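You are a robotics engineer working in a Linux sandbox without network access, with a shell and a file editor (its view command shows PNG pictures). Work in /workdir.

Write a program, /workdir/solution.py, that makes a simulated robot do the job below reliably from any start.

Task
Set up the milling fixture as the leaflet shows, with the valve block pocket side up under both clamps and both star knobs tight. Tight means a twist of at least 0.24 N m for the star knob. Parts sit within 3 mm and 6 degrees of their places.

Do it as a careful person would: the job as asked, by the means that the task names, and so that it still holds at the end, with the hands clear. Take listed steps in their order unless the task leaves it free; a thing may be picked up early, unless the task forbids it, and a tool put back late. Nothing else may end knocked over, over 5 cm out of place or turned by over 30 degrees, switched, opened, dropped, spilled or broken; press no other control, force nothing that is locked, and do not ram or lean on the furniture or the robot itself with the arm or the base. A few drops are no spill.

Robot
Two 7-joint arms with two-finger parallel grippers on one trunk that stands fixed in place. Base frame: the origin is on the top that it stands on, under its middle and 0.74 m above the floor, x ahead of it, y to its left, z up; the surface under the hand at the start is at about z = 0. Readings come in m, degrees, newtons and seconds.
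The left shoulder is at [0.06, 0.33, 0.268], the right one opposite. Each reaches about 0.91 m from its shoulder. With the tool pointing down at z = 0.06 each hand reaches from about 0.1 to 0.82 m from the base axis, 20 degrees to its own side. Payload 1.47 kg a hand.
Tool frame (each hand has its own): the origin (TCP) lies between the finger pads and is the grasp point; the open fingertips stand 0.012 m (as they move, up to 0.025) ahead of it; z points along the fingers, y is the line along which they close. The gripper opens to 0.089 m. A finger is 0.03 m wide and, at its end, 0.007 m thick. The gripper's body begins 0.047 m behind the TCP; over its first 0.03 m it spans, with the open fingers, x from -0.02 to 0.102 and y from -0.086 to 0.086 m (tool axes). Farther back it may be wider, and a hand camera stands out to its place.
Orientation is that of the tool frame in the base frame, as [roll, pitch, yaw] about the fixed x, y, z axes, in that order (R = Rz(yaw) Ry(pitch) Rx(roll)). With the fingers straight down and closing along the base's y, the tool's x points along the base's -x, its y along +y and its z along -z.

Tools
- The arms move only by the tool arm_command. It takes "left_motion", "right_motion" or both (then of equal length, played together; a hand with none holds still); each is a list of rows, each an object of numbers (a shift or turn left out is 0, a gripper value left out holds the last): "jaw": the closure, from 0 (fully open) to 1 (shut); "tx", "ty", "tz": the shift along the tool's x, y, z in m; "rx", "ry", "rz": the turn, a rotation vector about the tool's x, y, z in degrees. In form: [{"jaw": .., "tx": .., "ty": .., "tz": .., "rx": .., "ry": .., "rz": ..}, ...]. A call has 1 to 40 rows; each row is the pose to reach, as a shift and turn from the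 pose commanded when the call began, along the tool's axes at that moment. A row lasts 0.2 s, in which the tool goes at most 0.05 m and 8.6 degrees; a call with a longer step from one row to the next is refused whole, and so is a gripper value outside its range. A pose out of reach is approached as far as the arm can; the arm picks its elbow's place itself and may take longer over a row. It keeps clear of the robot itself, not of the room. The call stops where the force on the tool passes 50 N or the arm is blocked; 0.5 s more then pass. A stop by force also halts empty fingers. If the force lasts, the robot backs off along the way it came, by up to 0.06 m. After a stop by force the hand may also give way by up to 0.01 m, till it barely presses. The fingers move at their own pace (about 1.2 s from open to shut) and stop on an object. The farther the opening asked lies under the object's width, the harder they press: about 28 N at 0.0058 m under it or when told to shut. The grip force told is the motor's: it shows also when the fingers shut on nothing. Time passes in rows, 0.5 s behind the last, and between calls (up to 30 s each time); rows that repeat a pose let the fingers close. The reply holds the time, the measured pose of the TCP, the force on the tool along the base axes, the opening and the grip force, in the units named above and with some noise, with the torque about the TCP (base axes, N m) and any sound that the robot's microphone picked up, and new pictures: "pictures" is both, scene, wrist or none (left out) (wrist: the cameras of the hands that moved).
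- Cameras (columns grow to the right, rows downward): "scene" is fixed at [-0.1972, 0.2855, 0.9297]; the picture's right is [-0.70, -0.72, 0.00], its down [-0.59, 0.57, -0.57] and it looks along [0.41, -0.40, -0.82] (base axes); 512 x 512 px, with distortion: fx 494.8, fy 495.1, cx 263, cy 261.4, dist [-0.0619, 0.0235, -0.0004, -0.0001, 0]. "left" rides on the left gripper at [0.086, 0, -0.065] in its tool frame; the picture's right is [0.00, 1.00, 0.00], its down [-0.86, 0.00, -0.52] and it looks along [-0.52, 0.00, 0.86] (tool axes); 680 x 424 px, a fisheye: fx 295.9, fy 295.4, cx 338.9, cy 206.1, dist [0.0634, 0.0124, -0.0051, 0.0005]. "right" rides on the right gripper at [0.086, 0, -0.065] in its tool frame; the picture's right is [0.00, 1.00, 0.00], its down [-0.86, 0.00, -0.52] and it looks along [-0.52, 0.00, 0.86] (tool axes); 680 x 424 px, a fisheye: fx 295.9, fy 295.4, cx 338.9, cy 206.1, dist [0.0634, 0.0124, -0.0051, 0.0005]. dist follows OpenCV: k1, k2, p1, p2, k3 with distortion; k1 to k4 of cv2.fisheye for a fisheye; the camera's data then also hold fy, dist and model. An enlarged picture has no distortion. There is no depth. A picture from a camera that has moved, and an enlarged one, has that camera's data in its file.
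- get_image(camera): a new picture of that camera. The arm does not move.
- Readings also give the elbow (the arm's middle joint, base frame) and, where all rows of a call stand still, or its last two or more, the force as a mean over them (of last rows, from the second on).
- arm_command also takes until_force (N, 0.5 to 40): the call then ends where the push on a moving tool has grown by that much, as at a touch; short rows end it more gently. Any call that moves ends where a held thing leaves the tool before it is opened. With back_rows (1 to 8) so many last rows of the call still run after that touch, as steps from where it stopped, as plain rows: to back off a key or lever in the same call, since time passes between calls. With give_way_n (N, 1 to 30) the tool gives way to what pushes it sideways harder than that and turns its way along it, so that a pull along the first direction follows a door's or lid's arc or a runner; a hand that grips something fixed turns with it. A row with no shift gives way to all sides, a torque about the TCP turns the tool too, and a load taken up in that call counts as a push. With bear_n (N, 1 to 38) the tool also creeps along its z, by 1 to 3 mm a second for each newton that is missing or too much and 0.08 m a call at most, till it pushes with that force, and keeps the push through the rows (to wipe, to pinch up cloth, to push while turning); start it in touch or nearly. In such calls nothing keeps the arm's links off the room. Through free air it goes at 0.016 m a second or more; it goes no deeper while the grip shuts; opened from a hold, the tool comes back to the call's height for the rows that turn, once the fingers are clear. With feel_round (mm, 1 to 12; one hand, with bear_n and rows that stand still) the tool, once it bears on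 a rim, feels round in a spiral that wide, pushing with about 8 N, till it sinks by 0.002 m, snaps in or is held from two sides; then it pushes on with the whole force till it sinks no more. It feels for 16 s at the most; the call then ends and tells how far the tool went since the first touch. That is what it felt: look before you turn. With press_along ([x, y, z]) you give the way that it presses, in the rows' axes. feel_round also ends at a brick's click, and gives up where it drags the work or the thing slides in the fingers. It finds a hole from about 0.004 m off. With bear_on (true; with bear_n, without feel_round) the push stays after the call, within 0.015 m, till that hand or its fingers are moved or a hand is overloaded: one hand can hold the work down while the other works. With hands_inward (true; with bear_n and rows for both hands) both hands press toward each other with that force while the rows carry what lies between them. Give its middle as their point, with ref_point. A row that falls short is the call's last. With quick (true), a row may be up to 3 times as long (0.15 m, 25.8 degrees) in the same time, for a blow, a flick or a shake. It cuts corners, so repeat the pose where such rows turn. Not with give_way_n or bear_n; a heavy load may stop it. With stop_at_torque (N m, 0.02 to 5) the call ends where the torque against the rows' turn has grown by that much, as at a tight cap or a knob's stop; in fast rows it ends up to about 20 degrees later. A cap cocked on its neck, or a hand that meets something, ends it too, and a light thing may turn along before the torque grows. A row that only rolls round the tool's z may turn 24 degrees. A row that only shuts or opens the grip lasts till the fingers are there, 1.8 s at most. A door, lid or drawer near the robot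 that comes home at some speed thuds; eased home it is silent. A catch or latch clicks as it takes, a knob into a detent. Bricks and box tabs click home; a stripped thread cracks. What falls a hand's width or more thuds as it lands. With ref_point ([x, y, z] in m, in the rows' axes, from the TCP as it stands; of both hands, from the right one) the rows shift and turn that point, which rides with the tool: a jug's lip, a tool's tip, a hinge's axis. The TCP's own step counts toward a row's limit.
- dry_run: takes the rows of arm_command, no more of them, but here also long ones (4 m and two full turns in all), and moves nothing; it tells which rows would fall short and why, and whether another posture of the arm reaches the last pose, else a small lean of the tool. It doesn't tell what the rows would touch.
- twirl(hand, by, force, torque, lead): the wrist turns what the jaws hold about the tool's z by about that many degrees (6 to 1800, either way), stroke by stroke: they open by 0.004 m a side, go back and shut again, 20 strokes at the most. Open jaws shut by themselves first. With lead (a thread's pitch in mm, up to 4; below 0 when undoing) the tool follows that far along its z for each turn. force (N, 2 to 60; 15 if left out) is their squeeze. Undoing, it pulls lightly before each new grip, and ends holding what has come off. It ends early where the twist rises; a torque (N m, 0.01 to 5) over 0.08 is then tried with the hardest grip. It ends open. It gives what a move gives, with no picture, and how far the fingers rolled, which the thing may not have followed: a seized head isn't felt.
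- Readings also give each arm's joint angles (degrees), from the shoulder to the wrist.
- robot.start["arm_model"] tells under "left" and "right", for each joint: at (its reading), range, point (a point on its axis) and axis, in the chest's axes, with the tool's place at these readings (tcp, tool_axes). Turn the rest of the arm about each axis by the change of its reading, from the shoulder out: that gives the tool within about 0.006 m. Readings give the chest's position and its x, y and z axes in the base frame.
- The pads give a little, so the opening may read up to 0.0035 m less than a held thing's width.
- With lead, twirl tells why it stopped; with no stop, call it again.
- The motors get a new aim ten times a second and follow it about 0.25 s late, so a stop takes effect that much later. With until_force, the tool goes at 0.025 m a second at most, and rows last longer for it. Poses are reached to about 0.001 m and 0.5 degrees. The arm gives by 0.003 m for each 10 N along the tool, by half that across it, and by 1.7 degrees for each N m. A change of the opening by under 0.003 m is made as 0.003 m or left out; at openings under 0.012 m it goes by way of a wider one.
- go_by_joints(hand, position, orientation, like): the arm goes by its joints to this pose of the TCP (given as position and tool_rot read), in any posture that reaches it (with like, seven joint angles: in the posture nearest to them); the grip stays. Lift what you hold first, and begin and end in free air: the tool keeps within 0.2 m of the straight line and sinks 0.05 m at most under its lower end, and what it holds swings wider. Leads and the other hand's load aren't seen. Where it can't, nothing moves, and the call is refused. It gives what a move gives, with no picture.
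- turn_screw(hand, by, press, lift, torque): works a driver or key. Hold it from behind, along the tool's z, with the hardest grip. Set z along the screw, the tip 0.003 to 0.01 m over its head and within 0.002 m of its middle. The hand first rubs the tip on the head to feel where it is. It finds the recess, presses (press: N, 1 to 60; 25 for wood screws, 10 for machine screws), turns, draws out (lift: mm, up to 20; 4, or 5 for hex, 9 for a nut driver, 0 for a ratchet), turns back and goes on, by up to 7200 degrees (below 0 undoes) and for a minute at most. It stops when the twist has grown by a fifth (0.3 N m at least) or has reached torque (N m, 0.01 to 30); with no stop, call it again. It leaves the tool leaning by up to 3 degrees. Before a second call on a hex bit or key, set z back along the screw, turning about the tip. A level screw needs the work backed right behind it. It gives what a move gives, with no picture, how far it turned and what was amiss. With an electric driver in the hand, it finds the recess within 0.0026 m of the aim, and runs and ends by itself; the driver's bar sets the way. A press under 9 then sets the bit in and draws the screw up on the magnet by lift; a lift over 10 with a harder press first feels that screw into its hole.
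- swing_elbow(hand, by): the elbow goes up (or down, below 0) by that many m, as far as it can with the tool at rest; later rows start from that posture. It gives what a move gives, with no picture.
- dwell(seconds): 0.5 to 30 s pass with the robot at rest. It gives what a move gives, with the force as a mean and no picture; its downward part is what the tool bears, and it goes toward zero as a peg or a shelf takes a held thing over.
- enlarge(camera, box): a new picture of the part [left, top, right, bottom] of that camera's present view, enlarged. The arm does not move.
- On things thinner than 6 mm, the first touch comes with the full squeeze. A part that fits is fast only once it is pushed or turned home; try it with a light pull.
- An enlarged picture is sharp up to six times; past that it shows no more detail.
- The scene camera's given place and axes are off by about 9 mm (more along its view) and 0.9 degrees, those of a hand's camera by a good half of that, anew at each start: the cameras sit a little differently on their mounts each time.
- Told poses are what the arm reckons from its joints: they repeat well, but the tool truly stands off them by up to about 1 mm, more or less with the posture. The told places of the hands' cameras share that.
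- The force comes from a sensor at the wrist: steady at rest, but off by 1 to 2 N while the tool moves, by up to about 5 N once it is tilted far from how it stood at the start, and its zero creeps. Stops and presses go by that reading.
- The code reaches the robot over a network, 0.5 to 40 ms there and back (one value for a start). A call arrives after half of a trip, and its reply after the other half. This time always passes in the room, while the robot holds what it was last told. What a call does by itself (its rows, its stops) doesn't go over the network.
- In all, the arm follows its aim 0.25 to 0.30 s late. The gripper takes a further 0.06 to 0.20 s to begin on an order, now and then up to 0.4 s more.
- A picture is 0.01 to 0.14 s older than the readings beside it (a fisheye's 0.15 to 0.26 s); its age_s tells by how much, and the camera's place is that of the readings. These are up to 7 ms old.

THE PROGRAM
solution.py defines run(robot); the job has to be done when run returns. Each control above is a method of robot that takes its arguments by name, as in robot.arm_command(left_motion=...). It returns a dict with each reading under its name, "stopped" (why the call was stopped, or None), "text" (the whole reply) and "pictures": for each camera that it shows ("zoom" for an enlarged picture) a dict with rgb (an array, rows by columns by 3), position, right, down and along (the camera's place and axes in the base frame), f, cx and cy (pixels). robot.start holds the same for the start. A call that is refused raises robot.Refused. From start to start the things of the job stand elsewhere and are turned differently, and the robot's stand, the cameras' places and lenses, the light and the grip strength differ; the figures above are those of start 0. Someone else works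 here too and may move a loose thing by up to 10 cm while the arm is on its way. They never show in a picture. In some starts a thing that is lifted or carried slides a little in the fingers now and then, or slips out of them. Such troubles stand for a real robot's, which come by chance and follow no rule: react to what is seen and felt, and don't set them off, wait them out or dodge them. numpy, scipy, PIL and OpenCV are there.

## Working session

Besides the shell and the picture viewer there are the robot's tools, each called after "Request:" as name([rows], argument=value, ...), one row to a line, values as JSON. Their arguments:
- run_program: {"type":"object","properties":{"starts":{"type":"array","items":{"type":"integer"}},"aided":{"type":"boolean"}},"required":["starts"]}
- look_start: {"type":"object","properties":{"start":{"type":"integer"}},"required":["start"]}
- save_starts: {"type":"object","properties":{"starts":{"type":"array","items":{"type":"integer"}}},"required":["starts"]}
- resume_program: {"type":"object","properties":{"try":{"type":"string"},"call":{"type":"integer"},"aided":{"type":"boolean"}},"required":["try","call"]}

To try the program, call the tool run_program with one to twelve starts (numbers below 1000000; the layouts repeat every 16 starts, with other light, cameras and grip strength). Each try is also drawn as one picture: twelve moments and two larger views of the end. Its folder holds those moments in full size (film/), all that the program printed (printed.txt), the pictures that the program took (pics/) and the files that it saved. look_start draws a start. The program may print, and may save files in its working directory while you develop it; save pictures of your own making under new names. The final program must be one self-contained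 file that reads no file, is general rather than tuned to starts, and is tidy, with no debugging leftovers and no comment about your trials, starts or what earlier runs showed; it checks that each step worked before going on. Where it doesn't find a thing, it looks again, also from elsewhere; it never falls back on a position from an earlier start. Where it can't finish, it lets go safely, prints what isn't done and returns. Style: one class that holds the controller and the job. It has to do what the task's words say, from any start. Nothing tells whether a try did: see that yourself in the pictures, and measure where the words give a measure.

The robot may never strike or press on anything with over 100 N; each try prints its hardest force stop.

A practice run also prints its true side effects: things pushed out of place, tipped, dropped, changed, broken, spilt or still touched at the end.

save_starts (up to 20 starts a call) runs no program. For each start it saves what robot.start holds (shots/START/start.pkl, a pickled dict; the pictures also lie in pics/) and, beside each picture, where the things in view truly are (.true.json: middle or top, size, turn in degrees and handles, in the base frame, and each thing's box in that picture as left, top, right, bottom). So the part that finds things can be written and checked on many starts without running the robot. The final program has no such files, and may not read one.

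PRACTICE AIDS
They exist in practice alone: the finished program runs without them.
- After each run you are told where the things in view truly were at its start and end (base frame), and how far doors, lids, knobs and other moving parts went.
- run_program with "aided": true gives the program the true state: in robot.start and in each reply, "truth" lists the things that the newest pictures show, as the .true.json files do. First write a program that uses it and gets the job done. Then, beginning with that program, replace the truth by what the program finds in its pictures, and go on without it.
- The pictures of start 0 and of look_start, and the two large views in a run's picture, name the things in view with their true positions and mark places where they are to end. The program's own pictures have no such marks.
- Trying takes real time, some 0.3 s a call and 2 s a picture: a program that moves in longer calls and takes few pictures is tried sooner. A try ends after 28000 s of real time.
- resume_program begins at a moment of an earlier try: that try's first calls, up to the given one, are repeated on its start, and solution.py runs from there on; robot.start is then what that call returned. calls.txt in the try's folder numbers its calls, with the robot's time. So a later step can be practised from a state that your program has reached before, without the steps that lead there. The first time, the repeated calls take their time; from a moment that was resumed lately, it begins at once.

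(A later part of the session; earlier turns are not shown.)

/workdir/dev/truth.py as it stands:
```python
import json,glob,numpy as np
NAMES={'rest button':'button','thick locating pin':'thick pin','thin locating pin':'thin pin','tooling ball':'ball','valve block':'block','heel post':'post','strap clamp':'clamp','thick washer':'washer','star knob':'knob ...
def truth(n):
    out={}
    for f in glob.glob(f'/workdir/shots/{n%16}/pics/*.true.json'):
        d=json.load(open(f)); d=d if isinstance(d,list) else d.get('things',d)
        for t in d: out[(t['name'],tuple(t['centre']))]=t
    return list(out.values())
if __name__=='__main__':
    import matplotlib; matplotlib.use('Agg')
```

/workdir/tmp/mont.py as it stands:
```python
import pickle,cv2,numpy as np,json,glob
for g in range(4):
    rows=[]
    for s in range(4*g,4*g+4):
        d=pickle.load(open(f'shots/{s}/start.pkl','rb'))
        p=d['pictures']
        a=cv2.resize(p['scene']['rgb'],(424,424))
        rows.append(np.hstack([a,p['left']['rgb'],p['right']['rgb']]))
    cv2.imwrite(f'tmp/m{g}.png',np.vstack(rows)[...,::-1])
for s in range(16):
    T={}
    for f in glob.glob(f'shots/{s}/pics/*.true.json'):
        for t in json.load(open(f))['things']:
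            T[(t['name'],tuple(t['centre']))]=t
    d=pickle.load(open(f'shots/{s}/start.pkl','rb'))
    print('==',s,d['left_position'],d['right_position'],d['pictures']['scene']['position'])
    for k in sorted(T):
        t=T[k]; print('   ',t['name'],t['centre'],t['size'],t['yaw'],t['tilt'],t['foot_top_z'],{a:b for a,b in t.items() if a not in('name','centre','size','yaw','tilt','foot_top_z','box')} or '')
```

```bash
cd /workdir && cat src/50_plan.py; cat dev/main.py dev/dbg.py dev/post.py L
```

```text
    # ------------------------------------------------------------------------------- grasp planning

    @staticmethod
    def alike(kind, frame):
        """The poses in which a part looks the same; one that lies gets those with its y level."""
        axis, flips = frame[:3, 2], [np.eye(4)]
        if "pin" in kind or kind == "washer":
            flips.append(pose(2 * SHAPES[kind].middle, tilt=180))
        if PERIODS.get(kind) == 360:
            return [frame]
        if abs(axis[2]) > 0.95:
            frames = [frame @ pose(yaw=yaw) for yaw in range(0, 360, PERIODS.get(kind, 10))]
        else:
            level = pose(frame[:3, 3], heading(axis), np.degrees(np.arccos(axis[2])))
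            frames = [level, level @ pose(yaw=180)]
        return [one @ flip for flip in flips for one in frames]

    def styles(self, part, grip, lean, source, target, floors, thorough):
        """Ways for the pads to sit on a part at one lean: in-hand poses with their costs.

        `floors` are the heights that the fingers have to stay above at the source and at the target.
        A thorough list has many ways, else there is only the cheapest for each height and side.
        """
        tip = fingertip(grip.width)
        centre = apply(inverse(grip.frame), part.shape.middle)
        turn = tool_pose((0, 0, 0), 0, lean)
        side, depth = (values.ravel() * MM for values in np.meshgrid(np.arange(-40, 41, 2.0), np.arange(-20, 36, 0.7)))

        def on_pad(points):
            points = (points - grip.touch.mean(0)) @ turn[:3, :3]
            u, w = points[:, 0] + side[:, None], depth[:, None] - points[:, 2]
            return u, w, np.minimum(PAD_HALF_WIDTH - np.abs(u), np.minimum(w, PAD_LENGTH - w))

        outline = apply(inverse(grip.frame), part.shape.points[::3])
        blocked = (on_pad(outline[np.abs(outline[:, 1]) > grip.width / 2 + 0.6 * MM])[2] > -1.5 * MM).any(1)
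        u, w, inside = on_pad(grip.touch)
        weights = ((inside / MM - 0.5) / 2.5).clip(0, 1)
        total = weights.sum(1) + 1e-9
        mean_u, mean_w = (weights * u).sum(1) / total, (weights * w).sum(1) / total
        length = np.sqrt(12 * (weights * ((u - mean_u[:, None]) ** 2 + (w - mean_w[:, None]) ** 2)).sum(1) / total)
        places = grip.touch.mean(0) - np.c_[side, 0 * side, tip - depth] @ turn[:3, :3].T
        arms = places + np.c_[mean_u, 0 * side, tip - mean_w] @ turn[:3, :3].T - centre
        costs = (grip.cost + 6 * MM / (length + 1e-6) + 3 / np.sqrt(total) + 0.4 * (mean_u / PAD_HALF_WIDTH) ** 2
                 + 0.1 * np.abs(side) / PAD_HALF_WIDTH)
        lows = []
        corners = np.array([(x, 0, z) for x in (-PAD_HALF_WIDTH, PAD_HALF_WIDTH) for z in (tip, tip - PAD_LENGTH)])
        for frame, floor in zip((source, target), floors):
            frame = frame @ grip.frame
            lows.append(apply(frame, places[:, None] + corners @ turn[:3, :3].T)[..., 2].min(1) - floor)
            costs += 0.2 * (norm((arms @ frame[:3, :3].T)[:, :2]) / 0.012) ** 2 + 0.8 * (lows[-1] < FINGER_HEIGHTS[1])
        costs[(total < 1.8) | blocked | (np.minimum(*lows) < FINGER_HEIGHTS[0])] = np.inf
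        chosen = set(5 * np.flatnonzero(costs[::5] < 6)) if thorough else set()
        for lane in (side == 0, (side < -5 * MM) & (side > -13 * MM), (side > 5 * MM) & (side < 13 * MM), side < -13 * MM, side > 13 * MM):
            for first in FINGER_HEIGHTS:
                for second in FINGER_HEIGHTS:
                    allowed = np.where(lane & (lows[0] >= first) & (lows[1] >= second), costs, np.inf)
                    chosen |= {allowed.argmin()} if allowed.min() < 6 else set()
        return [Record(in_hand=inverse(grip.frame @ shifted(turn, places[k])), cost=costs[k], side=side[k],
                       contact=np.array([mean_u[k], 0, tip - mean_w[k]])) for k in chosen]

    def support(self, place):
        """The height of the bench, the plate or the holder under a place."""
        return max([0.0] + [top * MM for thing, top in ((self.plate, PLATE_TOP), (self.holder, HOLDER_TOP))
                            if distance(thing.shape.solids[:1], apply(inverse(thing.pose), np.r_[place[:2], 0.01])) < 0])

    def floor(self, part, frame):
        """The height that fingers have to stay above to reach a part at a pose."""
        return max(apply(frame, part.shape.hull)[:, 2].min(), self.support(apply(frame, part.shape.middle)))

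    def awkwardness(self, hand, tools):
        """What it costs an arm to take tool poses: its posture, room for its wrist, and failures near them."""
        angles, costs = self.postures(hand, np.r_[tools, [shifted(backed(tool, 0.03), UP * 0.02) for tool in tools]])
        costs = costs.reshape(2, -1).max(0)
        joints = self.chain(hand, angles[:len(tools)])[1]
        links = np.concatenate([np.linspace(joints[:, a], joints[:, b], 5, axis=1) for a, b in ((3, 4), (4, 6))], 1)
        costs[self.room(hand, links, [self.guards[1 + HANDS.index(hand)]]) < 0.055] = np.inf
        for side, tool in self.failures:
            if side == hand:
                turned = np.degrees(np.arccos(((np.einsum("nij,ij->n", tools[:, :3, :3], tool[:3, :3]) - 1) / 2).clip(-1, 1)))
                costs += 3 * np.exp(-(turned / 35) ** 2) * (norm(tools[:, :3, 3] - tool[:3, 3]) < 0.03)
        return costs

    def best_pose(self, hand, part, tools, costs, width, lift, limit):
        """The cheapest of some tool poses at which the hand has room, also lifted and drawn back; or None."""
        order = [k for k in np.argsort(costs) if costs[k] < limit]
        width += 6 * MM + 5 * MM * (part.kind == "knob")
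        best = None
        for batch in (order[:5], order[5:]):
            if not batch or (best and best.cost < costs[batch[0]] + 0.1):
                continue
            near = tools[batch]
            fingers, body = (cloud @ near[:, :3, :3].transpose(0, 2, 1) + near[:, None, :3, 3] for cloud in self.hand_points(width))
            fine = self.room(hand, fingers + UP * 0.5 * MM, [part]) > 0
            if not fine.any():
                continue
            batch, near, fingers, body = np.array(batch)[fine], near[fine], fingers[fine], body[fine]
            back = -near[:, None, :3, 2]
            beside = self.room(hand, np.concatenate([fingers + UP * 4 * MM, fingers + UP * lift, fingers + 0.04 * back], 1), [part], table=False)
            around = self.room(hand, np.concatenate([body, body + UP * lift, body + 0.06 * back], 1), [part])
            totals = costs[batch] + 1.2 * np.exp(-beside / (2 * MM)) + 1.5 * np.exp(-around / (10 * MM))
            totals[(beside < 0) | (around < 4 * MM)] = np.inf
            k = totals.argmin()
            if totals[k] < limit and (best is None or totals[k] < best.cost):
                best = Record(tool=near[k], cost=totals[k], index=batch[k],
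                              opening=min(FULL_GAP, width + np.clip(2 * beside[k] - 3 * MM, 0, 6 * MM)))
        return best

    def plan(self, part, goal, limit, thorough=False):
        """The best way to take a part from where it rests to a goal, or None."""
        sources = np.array(self.alike(part.kind, part.pose))
        floors = self.floor(part, part.pose), self.floor(part, goal.frames[0])
        lift = PULL_OUT if part.stowed else 0.012
        options = []
        for grip in GRIPS[part.kind]:
            for lean in (0,) if goal.upright else np.arange(-180, 180, 2.5 if thorough else 5):
                ends = []
                for frames, extra, way in ((sources, np.zeros(len(sources)), lift), (goal.frames, goal.costs, goal.lift)):
                    tools = frames @ grip.frame @ tool_pose(grip.touch.mean(0), 0, lean)
                    leans = np.degrees(np.arctan2(tools[:, 2, 0], -tools[:, 2, 2]))
                    kept = (np.abs(tools[:, 2, 1]) < 0.25) & (leans > -41) & (leans < 71)
                    ends.append(Record(frames=frames[kept], tools=tools[kept], leans=leans[kept], extra=extra[kept], lift=way, costs={}))
                if not all(len(end.frames) for end in ends):
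                    continue
                least = [np.abs(end.leans).argmin() for end in ends]
                slant = [end.leans[k] for end, k in zip(ends, least)]
                if abs(slant[0] - slant[1]) < 20 and lean % 10 and not thorough:
                    continue
                base = sum(0.45 * (value / 35) ** 2 + 0.005 * abs(value) for value in slant)
                for style in self.styles(part, grip, lean, *(end.frames[k] for end, k in zip(ends, least)), floors, thorough):
                    if not (goal.upright and style.side):
                        options.append((base + style.cost, grip, style, ends))
        best = None
        for cost, grip, style, ends in sorted(options, key=lambda option: option[0]):
            if cost > limit:
                break
            if distance(part.shape.solids, apply(inverse(style.in_hand), self.hand_points(grip.width)[1])).min() < 2 * MM:
                continue
            for hand in HANDS:
                total, found = cost + 0.25 * (hand in self.parked), []
                for end in ends:
                    if hand not in end.costs:
                        end.costs[hand] = self.awkwardness(hand, end.tools) + end.extra
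                if total + sum(end.costs[hand].min() for end in ends) > limit:
                    continue
                for end in ends:
                    choice = self.best_pose(hand, part, end.frames @ inverse(style.in_hand), end.costs[hand], grip.width,
                                            end.lift, limit - total)
                    if choice is None:
                        break
                    found.append(choice)
                    total += choice.cost
                else:
                    limit = total - 0.05
                    best = Record(hand=hand, cost=total, in_hand=style.in_hand, contact=style.contact, width=grip.width,
                                  tool=found[0].tool, opening=found[0].opening, lift=lift, goal=goal)
                    best.place = found[1]  #dbg
        return best

    def plan_place(self, goal):
        """The best tool pose for setting the held part on one of a goal's poses, with that pose; or None."""
        held = self.held
        tools = goal.frames @ inverse(held.in_hand)
        kept = np.flatnonzero(tools[:, 2, 2] < -0.15)
        if len(kept) == 0:
            return None
        costs = self.awkwardness(held.hand, tools[kept]) + goal.costs[kept] + 1.5 * (1 + tools[kept, 2, 2])
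        choice = self.best_pose(held.hand, held.part, tools[kept], costs, held.gap, goal.lift, 12.0)
        if choice:
            choice.target = goal.frames[kept[choice.index]]
        return choice

    def seat_goal(self, seat):
        """The poses in which a part fills a seat."""
        frame, knob = self.plate.pose @ seat.pose, seat.kind == "knob"
        frames = [frame @ pose(yaw=yaw) for yaw in range(0, 360, 10)] if knob else self.alike(seat.kind, frame)
        return Record(frames=np.array(frames), costs=np.zeros(len(frames)), lift=seat.depth + HOVER, upright=knob, seat=seat)

    def bench_goal(self, part, seat, tilt, shunned=(0, 0, 0)):
        """Poses at a tilt on free spots of the bench, from which a seat is easy to reach, away from a shunned place."""
        spots = np.array([(x, self.plate.pose[1, 3] + y, 0.0) for x in np.arange(0.2, 0.53, 0.02) for y in np.arange(-0.5, 0.51, 0.02)])
        footprint = np.concatenate([ring(part.shape.reach * share, 0.012)[::3] for share in (0.2, 0.6, 1)])
        free = self.room("left", spots[:, None] + footprint, [part], table=False)
        place = (self.plate.pose @ seat.pose)[:3, 3]
        costs = 2 * np.exp(-free / 0.015) + 1.5 * norm(spots - middle(part)) + 0.7 * norm(spots - place)
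        costs += 9 * ((free < 0.012) | (norm(spots - shunned) < 0.16))
        reach = []
        for hand in HANDS:
            tools = [tool_pose(spot + UP * 0.03, heading(spot - self.bases[hand]), -10) for spot in [place, *spots]]
            ease = self.postures(hand, tools)[1].clip(0, 5)
            reach.append(ease[0] + ease[1:] + 6 * np.abs(norm(spots - self.bases[hand]) - 0.43).clip(0.08))
        costs += np.min(reach, 0)
        chosen = []
        for k in np.argsort(costs):
            if len(chosen) < 8 and all(norm(spots[k] - spots[other]) > 0.09 for other in chosen):
                chosen.append(k)
        targets = [(frame, 0.6 * (costs[k] - costs[chosen[0]])) for k in chosen for yaw in range(0, 360, 20)
                   for frame in self.alike(part.kind, resting(part.kind, spots[k], yaw, tilt))[:2 if tilt == 90 else 1]]
        frames, costs = map(np.array, zip(*targets))
        if tilt:
            costs += self.righting_costs(part, frames)
        return Record(frames=frames, costs=costs, lift=0.025, upright=False, seat=None, topples=tilt == TOPPLING_TILT)

    def righting_costs(self, part, frames):
        """How hard it would be to turn a part on toward upright from each of some poses."""
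        places = frames[:, :3, :3] @ part.shape.middle + frames[:, :3, 3]
        costs = []
        for turn, lean in ((0, -38), (180, 52)):
            tools = np.array([backed(tool_pose(place + UP * 0.01, heading(frame[:3, 2] - 0.01 * frame[:3, 0]) + turn, lean), 0.02)
                              for place, frame in zip(places, frames)])
            for hand in HANDS:
                room = self.clearance(hand, tools, 0.03, [part], table=False)[1]
                costs.append(self.awkwardness(hand, tools) + 2 * np.exp(-room.clip(-0.02) / 0.01))
        return np.min(costs, 0).clip(0, 6)

    @staticmethod
    def rests_ahead(part):
        """The tilts at which to put a part down next: nearer to upright first, and last as it is."""
        tilt = np.degrees(np.arccos(part.pose[2, 2].clip(-1, 1)))
        if "pin" in part.kind or part.kind == "washer":
            tilt = min(tilt, 180 - tilt)
        return (TOPPLING_TILT if part.kind == "button" else 90, 180) if tilt > 135 else (0, 90) if tilt > 30 else (0,)

    def plan_nudge(self, part):
        """A stroke of the shut fingers that pushes a part to where it has more room; or None."""
        centre, skin = middle(part), apply(part.pose, part.shape.skin)
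        floor, top, lengths = self.floor(part, part.pose), skin[:, 2].max(), np.arange(1, 16) * 0.01
        fingers, strokes = self.hand_points(0.0)[0], []
        for turn in range(0, 360, 15):
            course = pose(yaw=heading(part.pose[:3, 2] + 0.01 * part.pose[:3, 0]) + turn)
            way, across = course[:3, 0], course[:3, 1]
            rooms = self.room("left", skin + UP * 2 * MM + lengths[:, None, None] * way, [part], table=False)
            gains = np.minimum(rooms, 0.035) - 0.1 * lengths - (np.minimum.accumulate(rooms) < -2 * MM)
            if gains.max() < 0.01:
                continue
            for yaw, lean, side, share in np.array(np.meshgrid(range(0, 360, 90), (0, -30, 30), (0, -4, 4), (0.15, 0.35, 0.6))).reshape(4, -1).T:
                tool = tool_pose(centre + side * MM * across, heading(way) + yaw, lean)
                points = apply(tool, fingers)
                rise = floor + share * min(top - floor, 0.025) - points[:, 2].min()
                ahead = (points[points[:, 2] + rise < top] @ way).max() - (skin @ way).min()
                cost = 1.5 * share + abs(lean) / 40 + abs(side) / 8 + 0.4 * (yaw % 180 == 0) - 60 * gains.max()
                strokes.append((shifted(tool, UP * rise - way * (ahead + 4 * MM)), way * (lengths[gains.argmax()] + 4 * MM), cost))
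        if not strokes:
            return None
        tools, ways, costs = map(np.array, zip(*strokes))
        costs = np.array([self.awkwardness(hand, tools) + costs for hand in HANDS])
        for side, k in zip(*np.unravel_index(np.argsort(costs, axis=None)[:np.isfinite(costs).sum()], costs.shape)):
            path = [shifted(tools[k], UP * 0.04)] + [shifted(tools[k], ways[k] * share) for share in np.linspace(0, 1, 6)]
            beside, around = self.clearance(HANDS[side], path, 0.0, [part])
            if beside.min() > 1 * MM and around.min() > 5 * MM:
                return Record(hand=HANDS[side], tool=tools[k], way=ways[k], goal=None)
        return None

    def plan_next(self, part, seat):
        """The next move of a part: into its seat if a good grasp allows, else to the bench."""
        best = self.plan(part, self.seat_goal(seat), 12.0)
        if best and best.cost < 6:
            return best
        total, rests = best.cost if best else np.inf, self.rests_ahead(part)
        for rest in rests:
            goal = self.bench_goal(part, seat, rest)
            ahead = 2.5 + rest / 13 + 3 * seat.relays * (rest == rests[-1])
            relay = self.plan(part, goal, min(12.0, total - ahead))
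            if relay:
                best, total = relay, relay.cost + ahead
        return best or self.plan(part, goal, 16.0, thorough=True)



def run(robot):
    LOG.append(1)
    import faulthandler, resource
    hang = open('hang.txt', 'w')
    class Spy:
        Refused = robot.Refused; start = robot.start
        def __getattr__(self, name):
            def call(**k):
                faulthandler.dump_traceback_later(240, file=hang)
                r = getattr(robot, name)(**k)
                t = r.get('text', '')
                for line in t.split('\n'):
                    if any(w in line.lower() for w in ('sound', 'heard', 'thud', 'crack', 'click')): log('    SOUND', r.get('clock'), name, line)
                return r
            return call
    J = FixtureJob(Spy())
    views = []
    shoot = J.photograph
    def keep(*a, **k):
        v = shoot(*a, **k)
        w = Record(**{**vars(v), 'cache': {}})
        w.lens = {**v.lens, 'rgb': cv2.imencode('.png', v.lens['rgb'])[1]}
        if w.held: w.held = Record(**{**vars(w.held), 'part': Record(**{**vars(w.held.part), 'shape': None})})
        w.parts = [Record(**{**vars(p), 'shape': None}) for p in J.parts]
        w.holder = J.holder and J.holder.pose
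        w.clock = J.state['clock']
        log('      [view', len(views), ']', resource.getrusage(0).ru_maxrss // 1000, 'MB')
        views.append(w); return v
    J.photograph = keep
    if 'tamper' in globals(): tamper(J)
    t = time.process_time()
    try:
        J.run()
    except Exception:
        log(traceback.format_exc()); print(traceback.format_exc())
    faulthandler.cancel_dump_traceback_later()
    text = open('log.txt').read()
    print('seated', sum(p.seated for p in J.parts), 'views', len(views), 'cpu', round(time.process_time() - t), 'MB', resource.getrusage(0).ru_maxrss // 1000,
          {w: text.count(w) for w in ('SLIPPED', 'RELAY', 'NOT THERE', 'NOT OUT', 'NO ROUTE', 'REFUSED', 'STOP J', 'SOUND', ' feel [', 'NUDGE', 'BLOCKER', 'in hand again') if w in text})
    del J.photograph
    for k in [k for k, v in vars(J).items() if callable(v)]: delattr(J, k)
    J.robot = None; J.doubts = []
    pickle.dump((views, vars(J)), open('job.pkl', 'wb'))


import pickle, time, traceback, os
np.set_printoptions(suppress=True, linewidth=200, precision=4)
LOG = []
def _f(x):
    if isinstance(x, Record): return '{' + ' '.join(f'{k}={_f(v)}' for k, v in vars(x).items()) + '}'
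    if isinstance(x, dict): return '{' + ' '.join(f'{k}={_f(v)}' for k, v in x.items()) + '}'
    if isinstance(x, np.ndarray) and x.shape == (4, 4): return f'<{(x[:3, 3] * 1000).round(1)} yaw {yaw_and_lean(x)[0]:.1f} lean {yaw_and_lean(x)[1]:.1f}>' if x[2, 2] < 0 else f'<{(x[:3, 3] * 1000).round(1)} yaw {heading(x[:3, 0]):.1f} z {x[:3, 2].round(3)}>'
    if isinstance(x, (float, np.floating)): return f'{x:.4g}'
    if isinstance(x, (tuple, list)): return '(' + ', '.join(map(_f, x)) + ')'
    return str(x)
def log(*a):
    line = ' '.join(map(_f, a))
    if os.environ.get('SHOWLOG'): print(line)
    elif LOG:
        with open('log.txt', 'a') as f: f.write(line + '\n')
SNAPS = []
def snap(tag, J, v, thing, frame):
    if not LOG: return
    im = v.lens['rgb']; s = 400 / im.shape[1]
    out = cv2.resize(im, None, fx=s, fy=s, interpolation=cv2.INTER_AREA)
    out = (255 * (out / 255.) ** 0.7).astype(np.uint8)
    o = J.outline(v, thing, frame, J.things() if tag != 'hold' else (), limit=300)
    if len(o.points):
        for x, y in (J.project(v, apply(frame, o.points)) + 0.5) * s - 0.5:
            if 0 <= x < 400 and 0 <= y < 400: cv2.circle(out, (int(x * 16), int(y * 16)), 8, (0, 255, 0), -1, cv2.LINE_AA, 4)
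    cv2.putText(out, f'{len(SNAPS)} {tag} {thing.kind}', (4, 16), 0, 0.55, (255, 255, 0), 1)
    cv2.imwrite(f's{len(SNAPS):03d}_{tag}.jpg', out[..., ::-1])
    log('      [snap', len(SNAPS), ']')
    SNAPS.append(1)
from viz import *
import job
F=job._f
def reload(d):
    V,state=pickle.load(open(f'/workdir/runs/{d}/job.pkl','rb'))
    J=FixtureJob.__new__(FixtureJob); vars(J).update(state)
    for t in J.body+J.guards+list(J.parked_arms.values())+[J.plate,J.holder,J.leaflet]+J.parts+([J.held.part] if J.held else []):
        if t is not None: t.shape=SHAPES.get(t.kind)
    J.hand_clouds={}
    for v in V:
        v.lens['rgb']=cv2.imdecode(v.lens['rgb'],1)
        for p in v.parts+([v.held.part] if v.held else []): p.shape=SHAPES[p.kind]
    return J,V
def seats(): return [Record(kind=kind, pose=pose(np.array(place) * MM, yaw), depth=depth * MM, relays=0) for kind, place, yaw, depth in SEATS]
def desc(pl):
    return None if pl is None else f"{pl.hand} c={pl.cost:.2f} w={pl.width*1000:.0f} pick {F(pl.pick.tool)} {pl.pick.cost:.1f} o={pl.pick.opening*1000:.0f} place {F(pl.place.tool)} {pl.place.cost:.1f}"
#!/bin/bash
# L run_start [from-pattern] : handling part of a log
grep -v 'guess\|\[view\|\[snap\|^found\|  blob\|^tile\|^inspect' runs/$1/log.txt | sed -n "/${2:-.}/,\$p" | sed 's/stopped in row/row/; s/ hand): the force on the tool change[^(]*/) /' | cut -c1-${W:-230}
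```

```bash
cd /workdir && for d in runs/019_* runs/022_* runs/023_* runs/024_*; do [ -f $d/log.txt ] && grep -B1 -A1 'in hand again' $d/log.txt | grep -v '^--' | paste - - - | sed "s|^|$(basename $d) |" | sed 's/  */ /g' | cut -c1-220; done
```

```text
019_start0 in hand [-0.3253 1.2615 0.2665 -0.1254 0.1677 -0.2527] 0.6483	 in hand again [-1.2561 1.547 1.0627 0.1646 -0.0936 0.3644] 0.8101	 [snap 29 ]
019_start0 in hand [-0.7538 0.3699 -0.5328 -0.0118 0.2709 -0.0031] 0.2864	 in hand again [-0.6872 1.3233 -1.2796 0.418 -0.6703 0.0178] 0.8376	 [snap 43 ]
019_start0 in hand [ 0.3141 0.1388 -0.2742 -0.0591 1.0795 -0.062 ] 0.425	 in hand again [-1.3207 0.2014 2.3149 -0.0554 -0.1163 -0.0409] 0.7342	 [snap 56 ]
019_start5 in hand [ 0.044 -0.1065 0.364 0.0061 -0.7704 0.005 ] 0.404	 in hand again [ 5.0289 -0.2414 -5.9774 -0.0312 9.9868 -0.0245] 0.6695	 [snap 12 ]
019_start5 in hand [ 0.0011 0.0745 -0.1249 0.0133 -0.1188 0.0099] 0.3308	 in hand again [ -0.4017 -0.137 -0.6015 0.061 -17.6775 0.0442] 0.6809	 [snap 13 ]
019_start5 in hand [-0.2736 -0.1166 -0.2935 -0.0155 -0.1834 -0.0195] 0.5559	 in hand again [-5.229 -0.9698 3.9865 -0.0925 6.4843 -0.0942] 0.8145	 [snap 14 ]
019_start5 in hand [ 0.3817 -0.865 0.234 0.0249 0.5071 -0.0018] 0.554	 in hand again [ 0.3817 -0.865 0.234 0.0249 0.5071 -0.0018] 0.554	 [snap 27 ]
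019_start5 in hand [ 0.2846 -0.2935 0.2928 0.0105 0.0465 -0. ] 0.3806	 in hand again [ 0.4855 -1.3413 0.2455 -0.024 0.9625 -0.0233] 0.6364	 [snap 35 ]
019_start5 in hand [-0.0123 -0.1118 0.3447 -0.0952 -0.122 -0.0007] 0.3022	 in hand again [-0.3042 -1.3095 0.1135 -0.3387 -1.8256 -0.0079] 0.5481	 [snap 39 ]
019_start5 in hand [ 0.2307 -0.2518 0.2566 -0.0011 0.9875 -0.0128] 0.3338	 in hand again [-1.451 -1.5652 1.9726 0.068 0.5988 0.2318] 0.686	 [snap 59 ]
019_start5 in hand [-0.8984 0.7959 1.0517 0.2014 0.2924 -0.0795] 0.6297	 in hand again [-0.8984 0.7959 1.0517 0.2014 0.2924 -0.0795] 0.6297	 [snap 62 ]
019_start9 in hand [-0.075 -0.8433 -0.4467 -0.163 0.2999 -0.0048] 0.5981	 in hand again [-0.075 -0.8433 -0.4467 -0.163 0.2999 -0.0048] 0.5981	 [snap 1 ]
019_start9 in hand [-0.2599 0.3969 -0.2309 0.0736 0.9023 -0.0005] 0.6423	 in hand again [-0.2599 0.3969 -0.2309 0.0736 0.9023 -0.0005] 0.6423	 [snap 5 ]
019_start9 in hand [-0.3298 0.3544 -0.0437 0.0208 -0.8195 -0.0011] 0.5324	 in hand again [-0.3298 0.3544 -0.0437 0.0208 -0.8195 -0.0011] 0.5324	 [snap 11 ]
019_start9 in hand [-0.4861 -0.706 0.5958 -0.1767 -0.8963 0.0468] 0.5069	 in hand again [-0.4861 -0.706 0.5958 -0.1767 -0.8963 0.0468] 0.5069	 [snap 31 ]
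019_start9 in hand [-0.3808 0.8397 0.9451 0.0417 0.528 0.141 ] 0.6326	 in hand again [-0.3808 0.8397 0.9451 0.0417 0.528 0.141 ] 0.6326	 [snap 51 ]
019_start9 in hand [-0.8098 0.1555 0.1691 -0.0783 -1.132 0.0311] 0.3937	 in hand again [-0.5827 -1.0968 -1.4795 0.1937 7.4719 0.022 ] 0.4955	 [snap 54 ]
019_start9 in hand [ 0.1084 0.3977 0.5602 -0.0193 -0.0956 0.0633] 0.4664	 in hand again [ 0.1084 0.3977 0.5602 -0.0193 -0.0956 0.0633] 0.4664	 [snap 55 ]
022_start12 in hand [ 0.229 -0.0919 0.2222 0.0305 0.3655 -0.0159] 0.1795	 in hand again [ -5.3816 -1.2901 -9.2678 0.0286 -39.4714 0.0135] 0.3176	 [snap 1 ]
022_start4 in hand [ 0.9419 0.238 0.3189 0.0628 -0.6004 -0.0001] 0.614	 in hand again [ 0.9419 0.238 0.3189 0.0628 -0.6004 -0.0001] 0.614	 [snap 1 ]
022_start4 in hand [-0.5314 0.4476 0.2358 -0.0505 -1.2614 0.0295] 0.6034	 in hand again [-0.5314 0.4476 0.2358 -0.0505 -1.2614 0.0295] 0.6034	 [snap 17 ]
022_start7 in hand [-0.4304 -0.9576 -0.6684 -0.082 -0.6542 0.0299] 0.3982	 in hand again [-0.4304 -0.9576 -0.6684 -0.082 -0.6542 0.0299] 0.3982	 [snap 1 ]
023_start12 in hand [-0.6974 0.5609 -0.7601 0.0202 -0.9779 0.0314] 0.6423	 in hand again [-0.6974 0.5609 -0.7601 0.0202 -0.9779 0.0314] 0.6423	 [snap 28 ]
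023_start4 in hand [ 0.1112 0.222 0.1374 -0.0219 -0.0328 0.0169] 0.3487	 in hand again [ 1.3969 1.5236 -1.1791 0.0115 -0.6206 -0.0189] 0.7208	 [snap 6 ]
023_start4 in hand [ 0.1595 -0.7494 0.3156 0.1359 -0.3799 -0.1175] 0.6323	 in hand again [ 0.1595 -0.7494 0.3156 0.1359 -0.3799 -0.1175] 0.6323	 [snap 10 ]
023_start4 in hand [-0.5952 0.437 -0.0064 0.0015 -1.078 0.0025] 0.5882	 in hand again [-0.5952 0.437 -0.0064 0.0015 -1.078 0.0025] 0.5882	 [snap 20 ]
024_start12 in hand [-0.5832 0.8276 -1.0541 -0.0596 -0.5144 -0.0889] 0.5659	 in hand again [-0.5832 0.8276 -1.0541 -0.0596 -0.5144 -0.0889] 0.5659	 [snap 27 ]
024_start12 in hand [ 0.6463 0.5476 0.2867 0.1083 -0.6073 0.0392] 0.4274	 in hand again [ 1.4481 0.7938 1.4209 -0.1523 0.2626 -0.0113] 0.9042	 [snap 41 ]
024_start2 in hand [ 0.5044 -0.5661 -0.1255 0.3212 -0.3209 0.0044] 0.3575	 in hand again [-0.0326 -0.6288 -2.4736 0.1205 36.3003 -0.0359] 0.6141	 [snap 21 ]
024_start3 in hand [ 0.2093 -0.1949 0.1705 0.0053 -0.1702 0.0006] 0.2631	 in hand again [ 1.2824 -1.4419 -0.1545 0.0735 0.2478 0.0019] 0.771	 [snap 11 ]
024_start3 in hand [ 0.0617 -0.2027 0.0419 -0.4103 -0.2664 0.0707] 0.5503	 in hand again [ 0.0617 -0.2027 0.0419 -0.4103 -0.2664 0.0707] 0.5503	 [snap 19 ]
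024_start7 in hand [-0.0422 -0.0282 0.0829 0.0399 0.0206 -0.0314] 0.4225	 in hand again [-1.0621 0.0297 1.0469 0.216 5.6782 -0.1503] 0.5335	 [snap 1 ]
024_start7 in hand [ 0.1654 -0.0547 0.2538 0.0892 0.0361 -0.0666] 0.5231	 in hand again [ 0.1654 -0.0547 0.2538 0.0892 0.0361 -0.0666] 0.5231	 [snap 2 ]
024_start7 in hand [-0.5982 0.821 -0.9411 -0.0813 -0.3141 0.0457] 0.6428	 in hand again [-1.7527 1.2938 0.1373 -0.1276 2.9803 0.0962] 0.7549	 [snap 4 ]
024_start7 in hand [ 0.5242 0.3498 0.0469 0.17 0.9416 -0.002 ] 0.6287	 in hand again [ 0.5242 0.3498 0.0469 0.17 0.9416 -0.002 ] 0.6287	 [snap 6 ]
024_start7 in hand [-0.6127 -0.3005 -0.5977 0.1224 0.2859 -0.0657] 0.4613	 in hand again [-1.4584 1.2603 0.5279 -0.0789 -1.1202 0.0427] 0.7627	 [snap 10 ]
024_start7 in hand [-0.6489 -0.55 -0.5609 -0.0377 0.137 -0.0434] 0.5554	 in hand again [-1.8567 -1.1007 1.6101 0.0181 6.0017 0.0192] 0.6618	 [snap 35 ]
024_start7 in hand [-0.1804 0.0369 0.108 -0.0054 -0.2164 -0.0058] 0.649	 in hand again [-0.1804 0.0369 0.108 -0.0054 -0.2164 -0.0058] 0.649	 [snap 36 ]
024_start7 in hand [0.3585 0.5934 0.3447 0.066 0.1297 0.0576] 0.2194	 in hand again [ 1.7836 1.9141 -0.1927 -0.0113 0.1813 -0.0809] 0.8316	 [snap 45 ]
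024_start7 in hand [ 0.0594 -0.7259 0.4428 0.1691 0.2083 0.0259] 0.6275	 in hand again [ 0.0594 -0.7259 0.4428 0.1691 0.2083 0.0259] 0.6275	 [snap 58 ]
024_start7 in hand [-0.4832 0.4569 0.2498 0.0955 -0.2334 -0.0146] 0.6398	 in hand again [-0.4832 0.4569 0.2498 0.0955 -0.2334 -0.0146] 0.6398	 [snap 70 ]
024_start8 in hand [-0.5835 0.4442 0.6652 -0.1728 0.3497 -0.0609] 0.6487	 in hand again [-0.5835 0.4442 0.6652 -0.1728 0.3497 -0.0609] 0.6487	 [snap 54 ]
```

```bash
cd /workdir && python3 dev/mont.py 4 400 runs/019_start5/s01[2-5]_hold.jpg runs/019_start9/s05[45]_hold.jpg runs/022_start12/s001_hold.jpg runs/022_start7/s001_hold.jpg runs/024_start2/s021_hold.jpg runs/024_start7/s00[12]_hold.jpg runs/024_start7/s035_hold.jpg runs/019_start5/s039_hold.jpg; cat dev/mont.py
```

```text
import cv2,glob,numpy as np,sys
def mont(ims,cols,out,w=None):
    if w: ims=[cv2.resize(i,(w,int(i.shape[0]*w/i.shape[1])),interpolation=cv2.INTER_AREA) for i in ims]
    H=max(i.shape[0] for i in ims);W=max(i.shape[1] for i in ims)
    rows=(len(ims)+cols-1)//cols
    M=np.zeros((H*rows,W*cols,3),np.uint8)
    for k,i in enumerate(ims): M[k//cols*H:k//cols*H+i.shape[0],k%cols*W:k%cols*W+i.shape[1]]=i
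    cv2.imwrite(out,M)
if __name__=='__main__':
    cols=int(sys.argv[1]); w=int(sys.argv[2]); f=sys.argv[3:]
    rot=False
    if f[0]=='rot': rot=True; f=f[1:]
    ims=[]
    for x in f:
        i=cv2.imread(x)
        if rot: i=cv2.rotate(i,cv2.ROTATE_180)
        cv2.putText(i,x.split('/')[-1][:-4],(4,18),0,0.6,(0,255,255),1); ims.append(i)
    mont(ims,cols,'/workdir/tmp/a.png',w)

def show(ims,cols=1,w=None,out='/workdir/tmp/a.png'):
    mont([np.ascontiguousarray(i[...,::-1]) if i.ndim==3 else np.dstack([i]*3).astype(np.uint8) for i in ims],cols,out,w)
```

View /workdir/tmp/a.png

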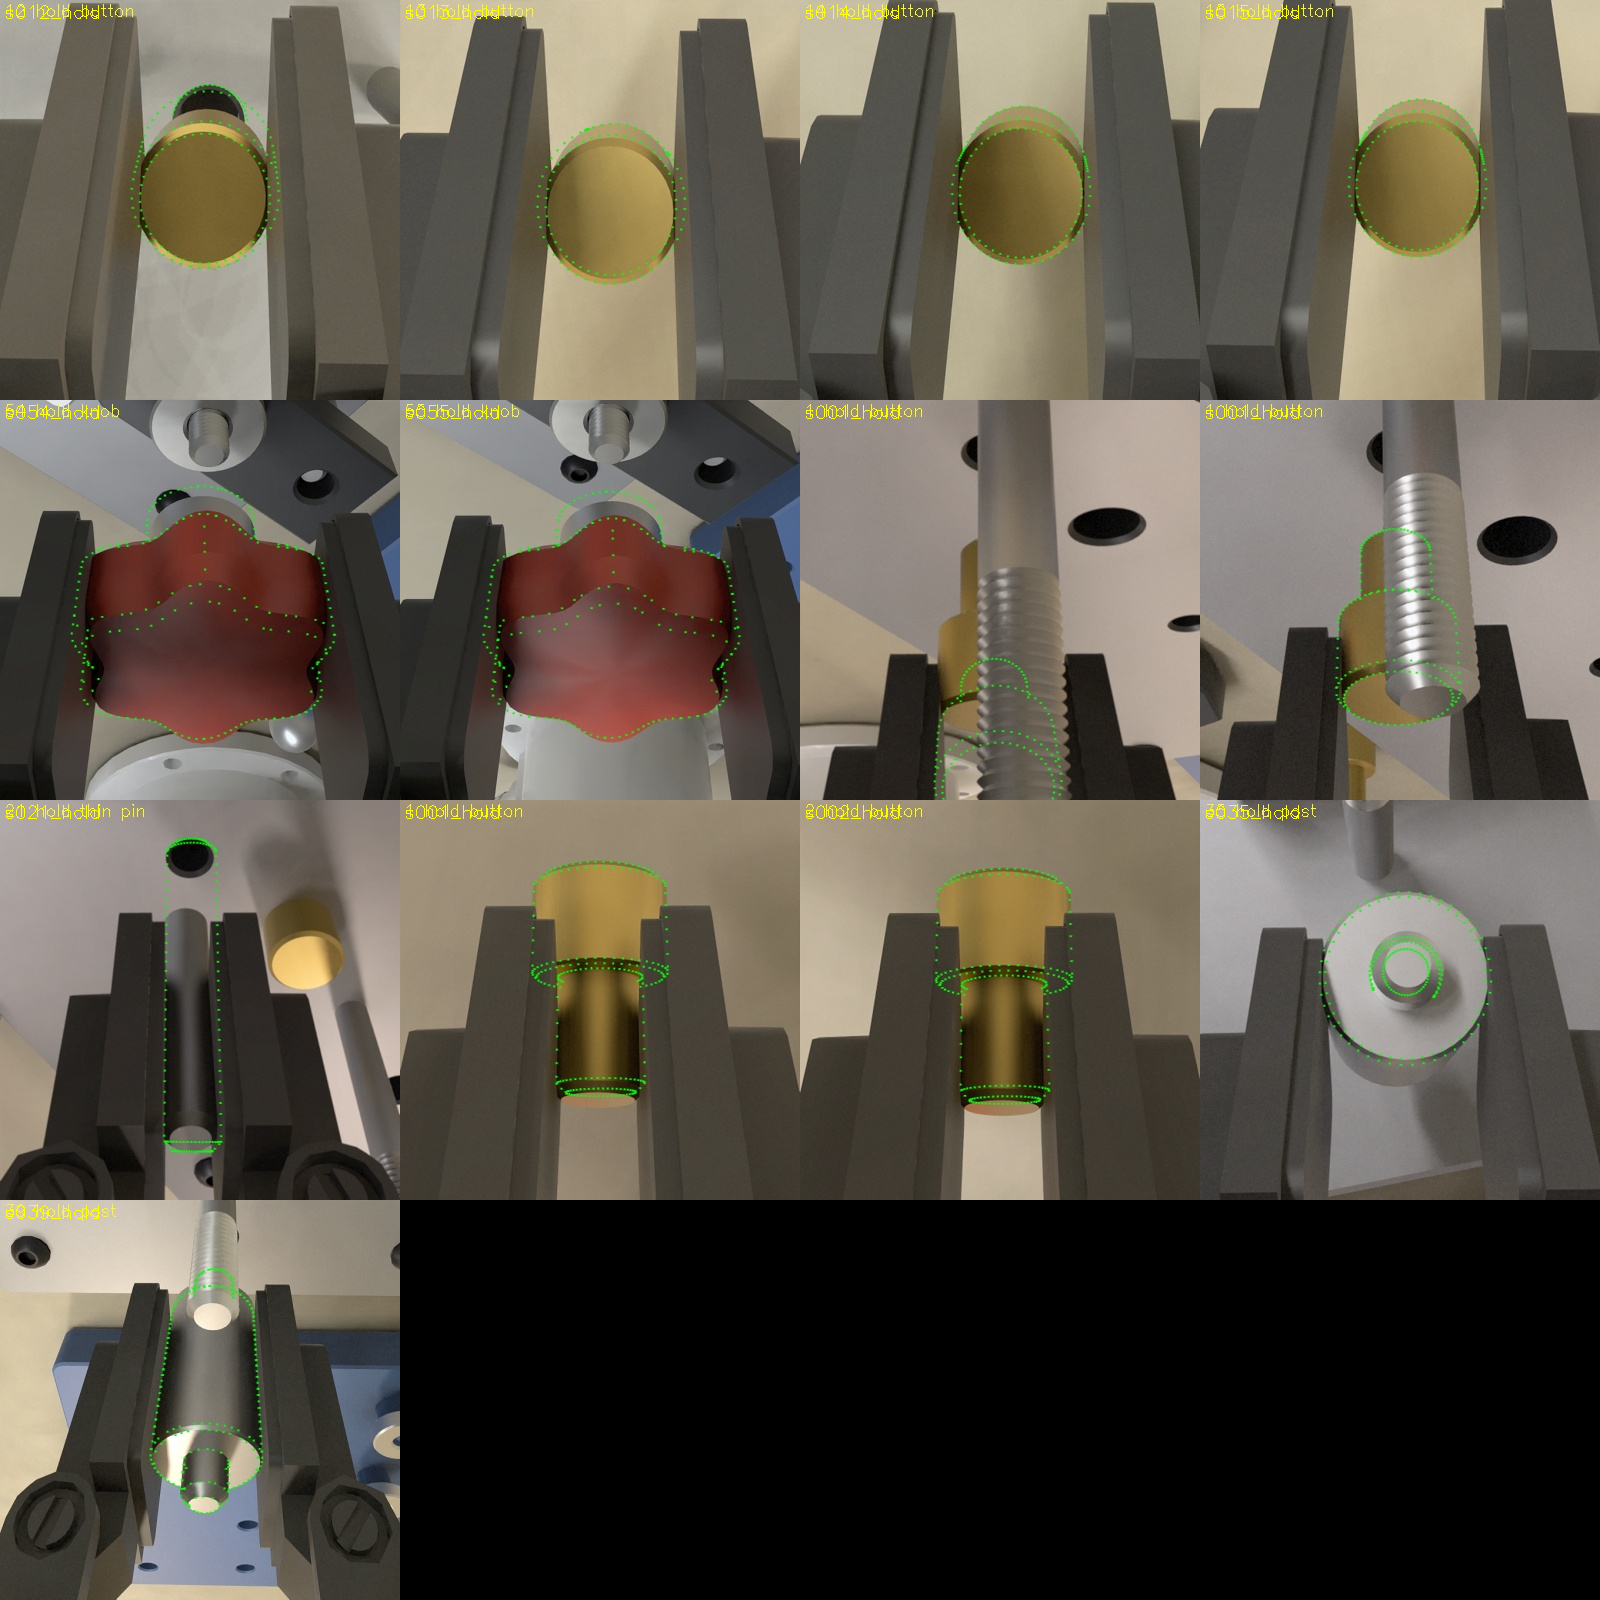

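```bash
cd /workdir && W=220 ./L 024_start2 | tail -22; cat ed.py; cat dev/viz.py
```

```text
  plate [-0.2267  0.119  -0.    ] {score=0.8001 share=0.1021 length=154.8}
    feel_to [-0.0417 -0.6059  5.4097] row 14 (left) (-0.2, 1.1, 0.8)
  seating [-0.0006 -0.0604  0.2098] {score=0.7321 share=0.6961 length=75.11}
  seating [-0.091  -0.2661  0.4715] {score=0.9108 share=0.7013 length=75.89}
463.2 thin pin <[ 294.4 -214.     6. ] yaw -89.8 z [ 0. -0.  1.]> (left, direct, 1.355, <[ 294.4 -214.    49.6] yaw -69.8 lean -0.0>, 0.02, <[ 0.   0.  -2.4] yaw 180.0 z [-0.  0.  1.]>)
  hover <[ 293.7 -213.8    6. ] yaw -89.8 z [-0. -0.  1.]> [-0.7579  0.1365  0.0373] {score=0.8948 share=0.7165 length=58.61}
    feel_to [ 0.1212  0.3196 -0.2104] None (0.1, 0.5, 0.2)
  grip 0.008 0.008 19.9 (1, 1.2, 0.1)
  place {tool=<[267.4  24.1  59.8] yaw -59.8 lean -0.1> cost=0.212 index=21 opening=0.02 target=<[267.5  23.9  61.9] yaw 120.2 lean 0.1>}
  in hand [-0.2166  0.5982 -0.1384 -0.5571  0.2248  0.0037] 0.6522
  plate [-0.4261 -0.2077  0.    ] {score=0.9539 share=0.0489 length=69.74}
    feel_to [ 0.8483 -0.7203 16.8012] row 8 (left) (0, 0.5, -0.1)
    STOP 504.7 row 3 (left hand): it sank and bears again, or is held from two sides; the commanded pose is now the measured one <[266.4  23.6  56.7] yaw -60.4 lean 0.8>
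    feel [-0.7517 -0.4203 -2.9988] 0]]|row 3 (left hand): it sank and bears again, or is held from two sides; the commanded pose is now the measured one
  seating [-0.2026 -0.1214 11.6612] {score=0.3717 share=1 length=83.47}
  place {tool=<[267.1  24.1  59.6] yaw 60.2 lean -0.1> cost=0.612 index=33 opening=0.01845 target=<[267.5  23.9  61.9] yaw -119.8 lean -0.1>}
  in hand [ 0.5044 -0.5661 -0.1255  0.3212 -0.3209  0.0044] 0.3575
  in hand again [-0.0326 -0.6288 -2.4736  0.1205 36.3003 -0.0359] 0.6141
  place None
  place None
  place None
    feel_to [-0.1  0.1 69.2] row 6 (left) (0.8, 0.3, 0.2)
import glob,re
def _files(): return sorted(glob.glob('/workdir/src/*.py'))
def sub(old,new,every=False):
    hits=[f for f in _files() if old in open(f).read()]
    n=sum(open(f).read().count(old) for f in hits)
    if n==0 or (n>1 and not every): print('!!! FAILED',n,repr(old[:70])); return
    for f in hits:
        s=open(f).read(); open(f,'w').write(s.replace(old,new))
def method(name,new):
    """replace a method (with its decorator) by new text"""
    for f in _files():
        s=open(f).read()
        m=re.search(r'(    @staticmethod\n)?    def '+name+r'\(.*?\n(?=    def |    @static|    # ---|\Z)',s,re.S)
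        if m:
            open(f,'w').write(s[:m.start()]+(new.strip('\n')+'\n\n' if new else '')+s[m.end():]); return
    print('!!! NO METHOD',name)
import sys,pickle,time,json,glob; sys.path.insert(0,'/workdir/dev')
from job import *
from mont import show
np.set_printoptions(suppress=True,linewidth=170,precision=4)
def overlay(J,v,things,crop=None,size=480,gain=1.0,others=()):
    im=v.lens['rgb']
    if crop is None: x0,y0,s=0,0,size/im.shape[1]; H=int(im.shape[0]*s)
    else:
        c=J.project(v,crop[0]); r=crop[1]*J.scale(v,crop[0]); x0,y0=c-r; s=size/2/r; H=size
    M=np.array([[s,0,-x0*s],[0,s,-y0*s]])
    out=cv2.warpAffine(im,M,(size,H),flags=cv2.INTER_CUBIC)
    out=(255*(out/255.*gain).clip(0,1)**0.75).astype(np.uint8)
    for t in things:
        o=J.outline(v,t,t.pose,others,limit=2000)
        if len(o.points)==0: continue
        p=(J.project(v,apply(t.pose,o.points))-(x0,y0))*s
        for x,y in p:
            if 0<=x<size and 0<=y<H: cv2.circle(out,(int(x*16),int(y*16)),8,(0,255,0),-1,cv2.LINE_AA,4)
    return out
def load(d):
    V,start=pickle.load(open(d+'/survey.pkl','rb'))
    J=FixtureJob(Record(start=start)); return J,V
def fmt(f): return None if f is None else f"{(f[:3,3]*1000).round(1)} yaw {heading(f[:3,0]):.2f} z {f[:3,2].round(4)}"
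import os
def prepared(d):
    J,V=load(d)
    over=[v for v in V if v.tag=='over']
    for v in over:
        f=J.spot_plate(v)
        if f is not None: J.plate=J.thing('plate',f); break
    for h in HANDS: J.calibrate(h,[v for v in V if v.tag=='cal' and v.hand==h])
    for v in V: v.cache={}
    return J,V
from truth import truth,NAMES
def furnished(d):
    J,V=prepared(d); over=[v for v in V if v.tag=='over']
    J.leaflet=J.thing('leaflet',J.spot_leaflet(over)[1])
    hs=[h for h in (J.spot_holder(v) for v in over) if h is not None]
    J.holder=J.thing('holder',hs[-1])
    return J,V
def true_parts(J,n):
    out=[]
    for t in truth(n):
        k=NAMES[t['name']]
        if k in RESTS:
            f=resting(k,(t['centre'][0],t['centre'][1],max(0,t['foot_top_z'][0]) if t['tilt']==0 else 0),t['yaw'],t['tilt'])
            out.append(J.thing(k,f)); out[-1].t=t
    return out
```

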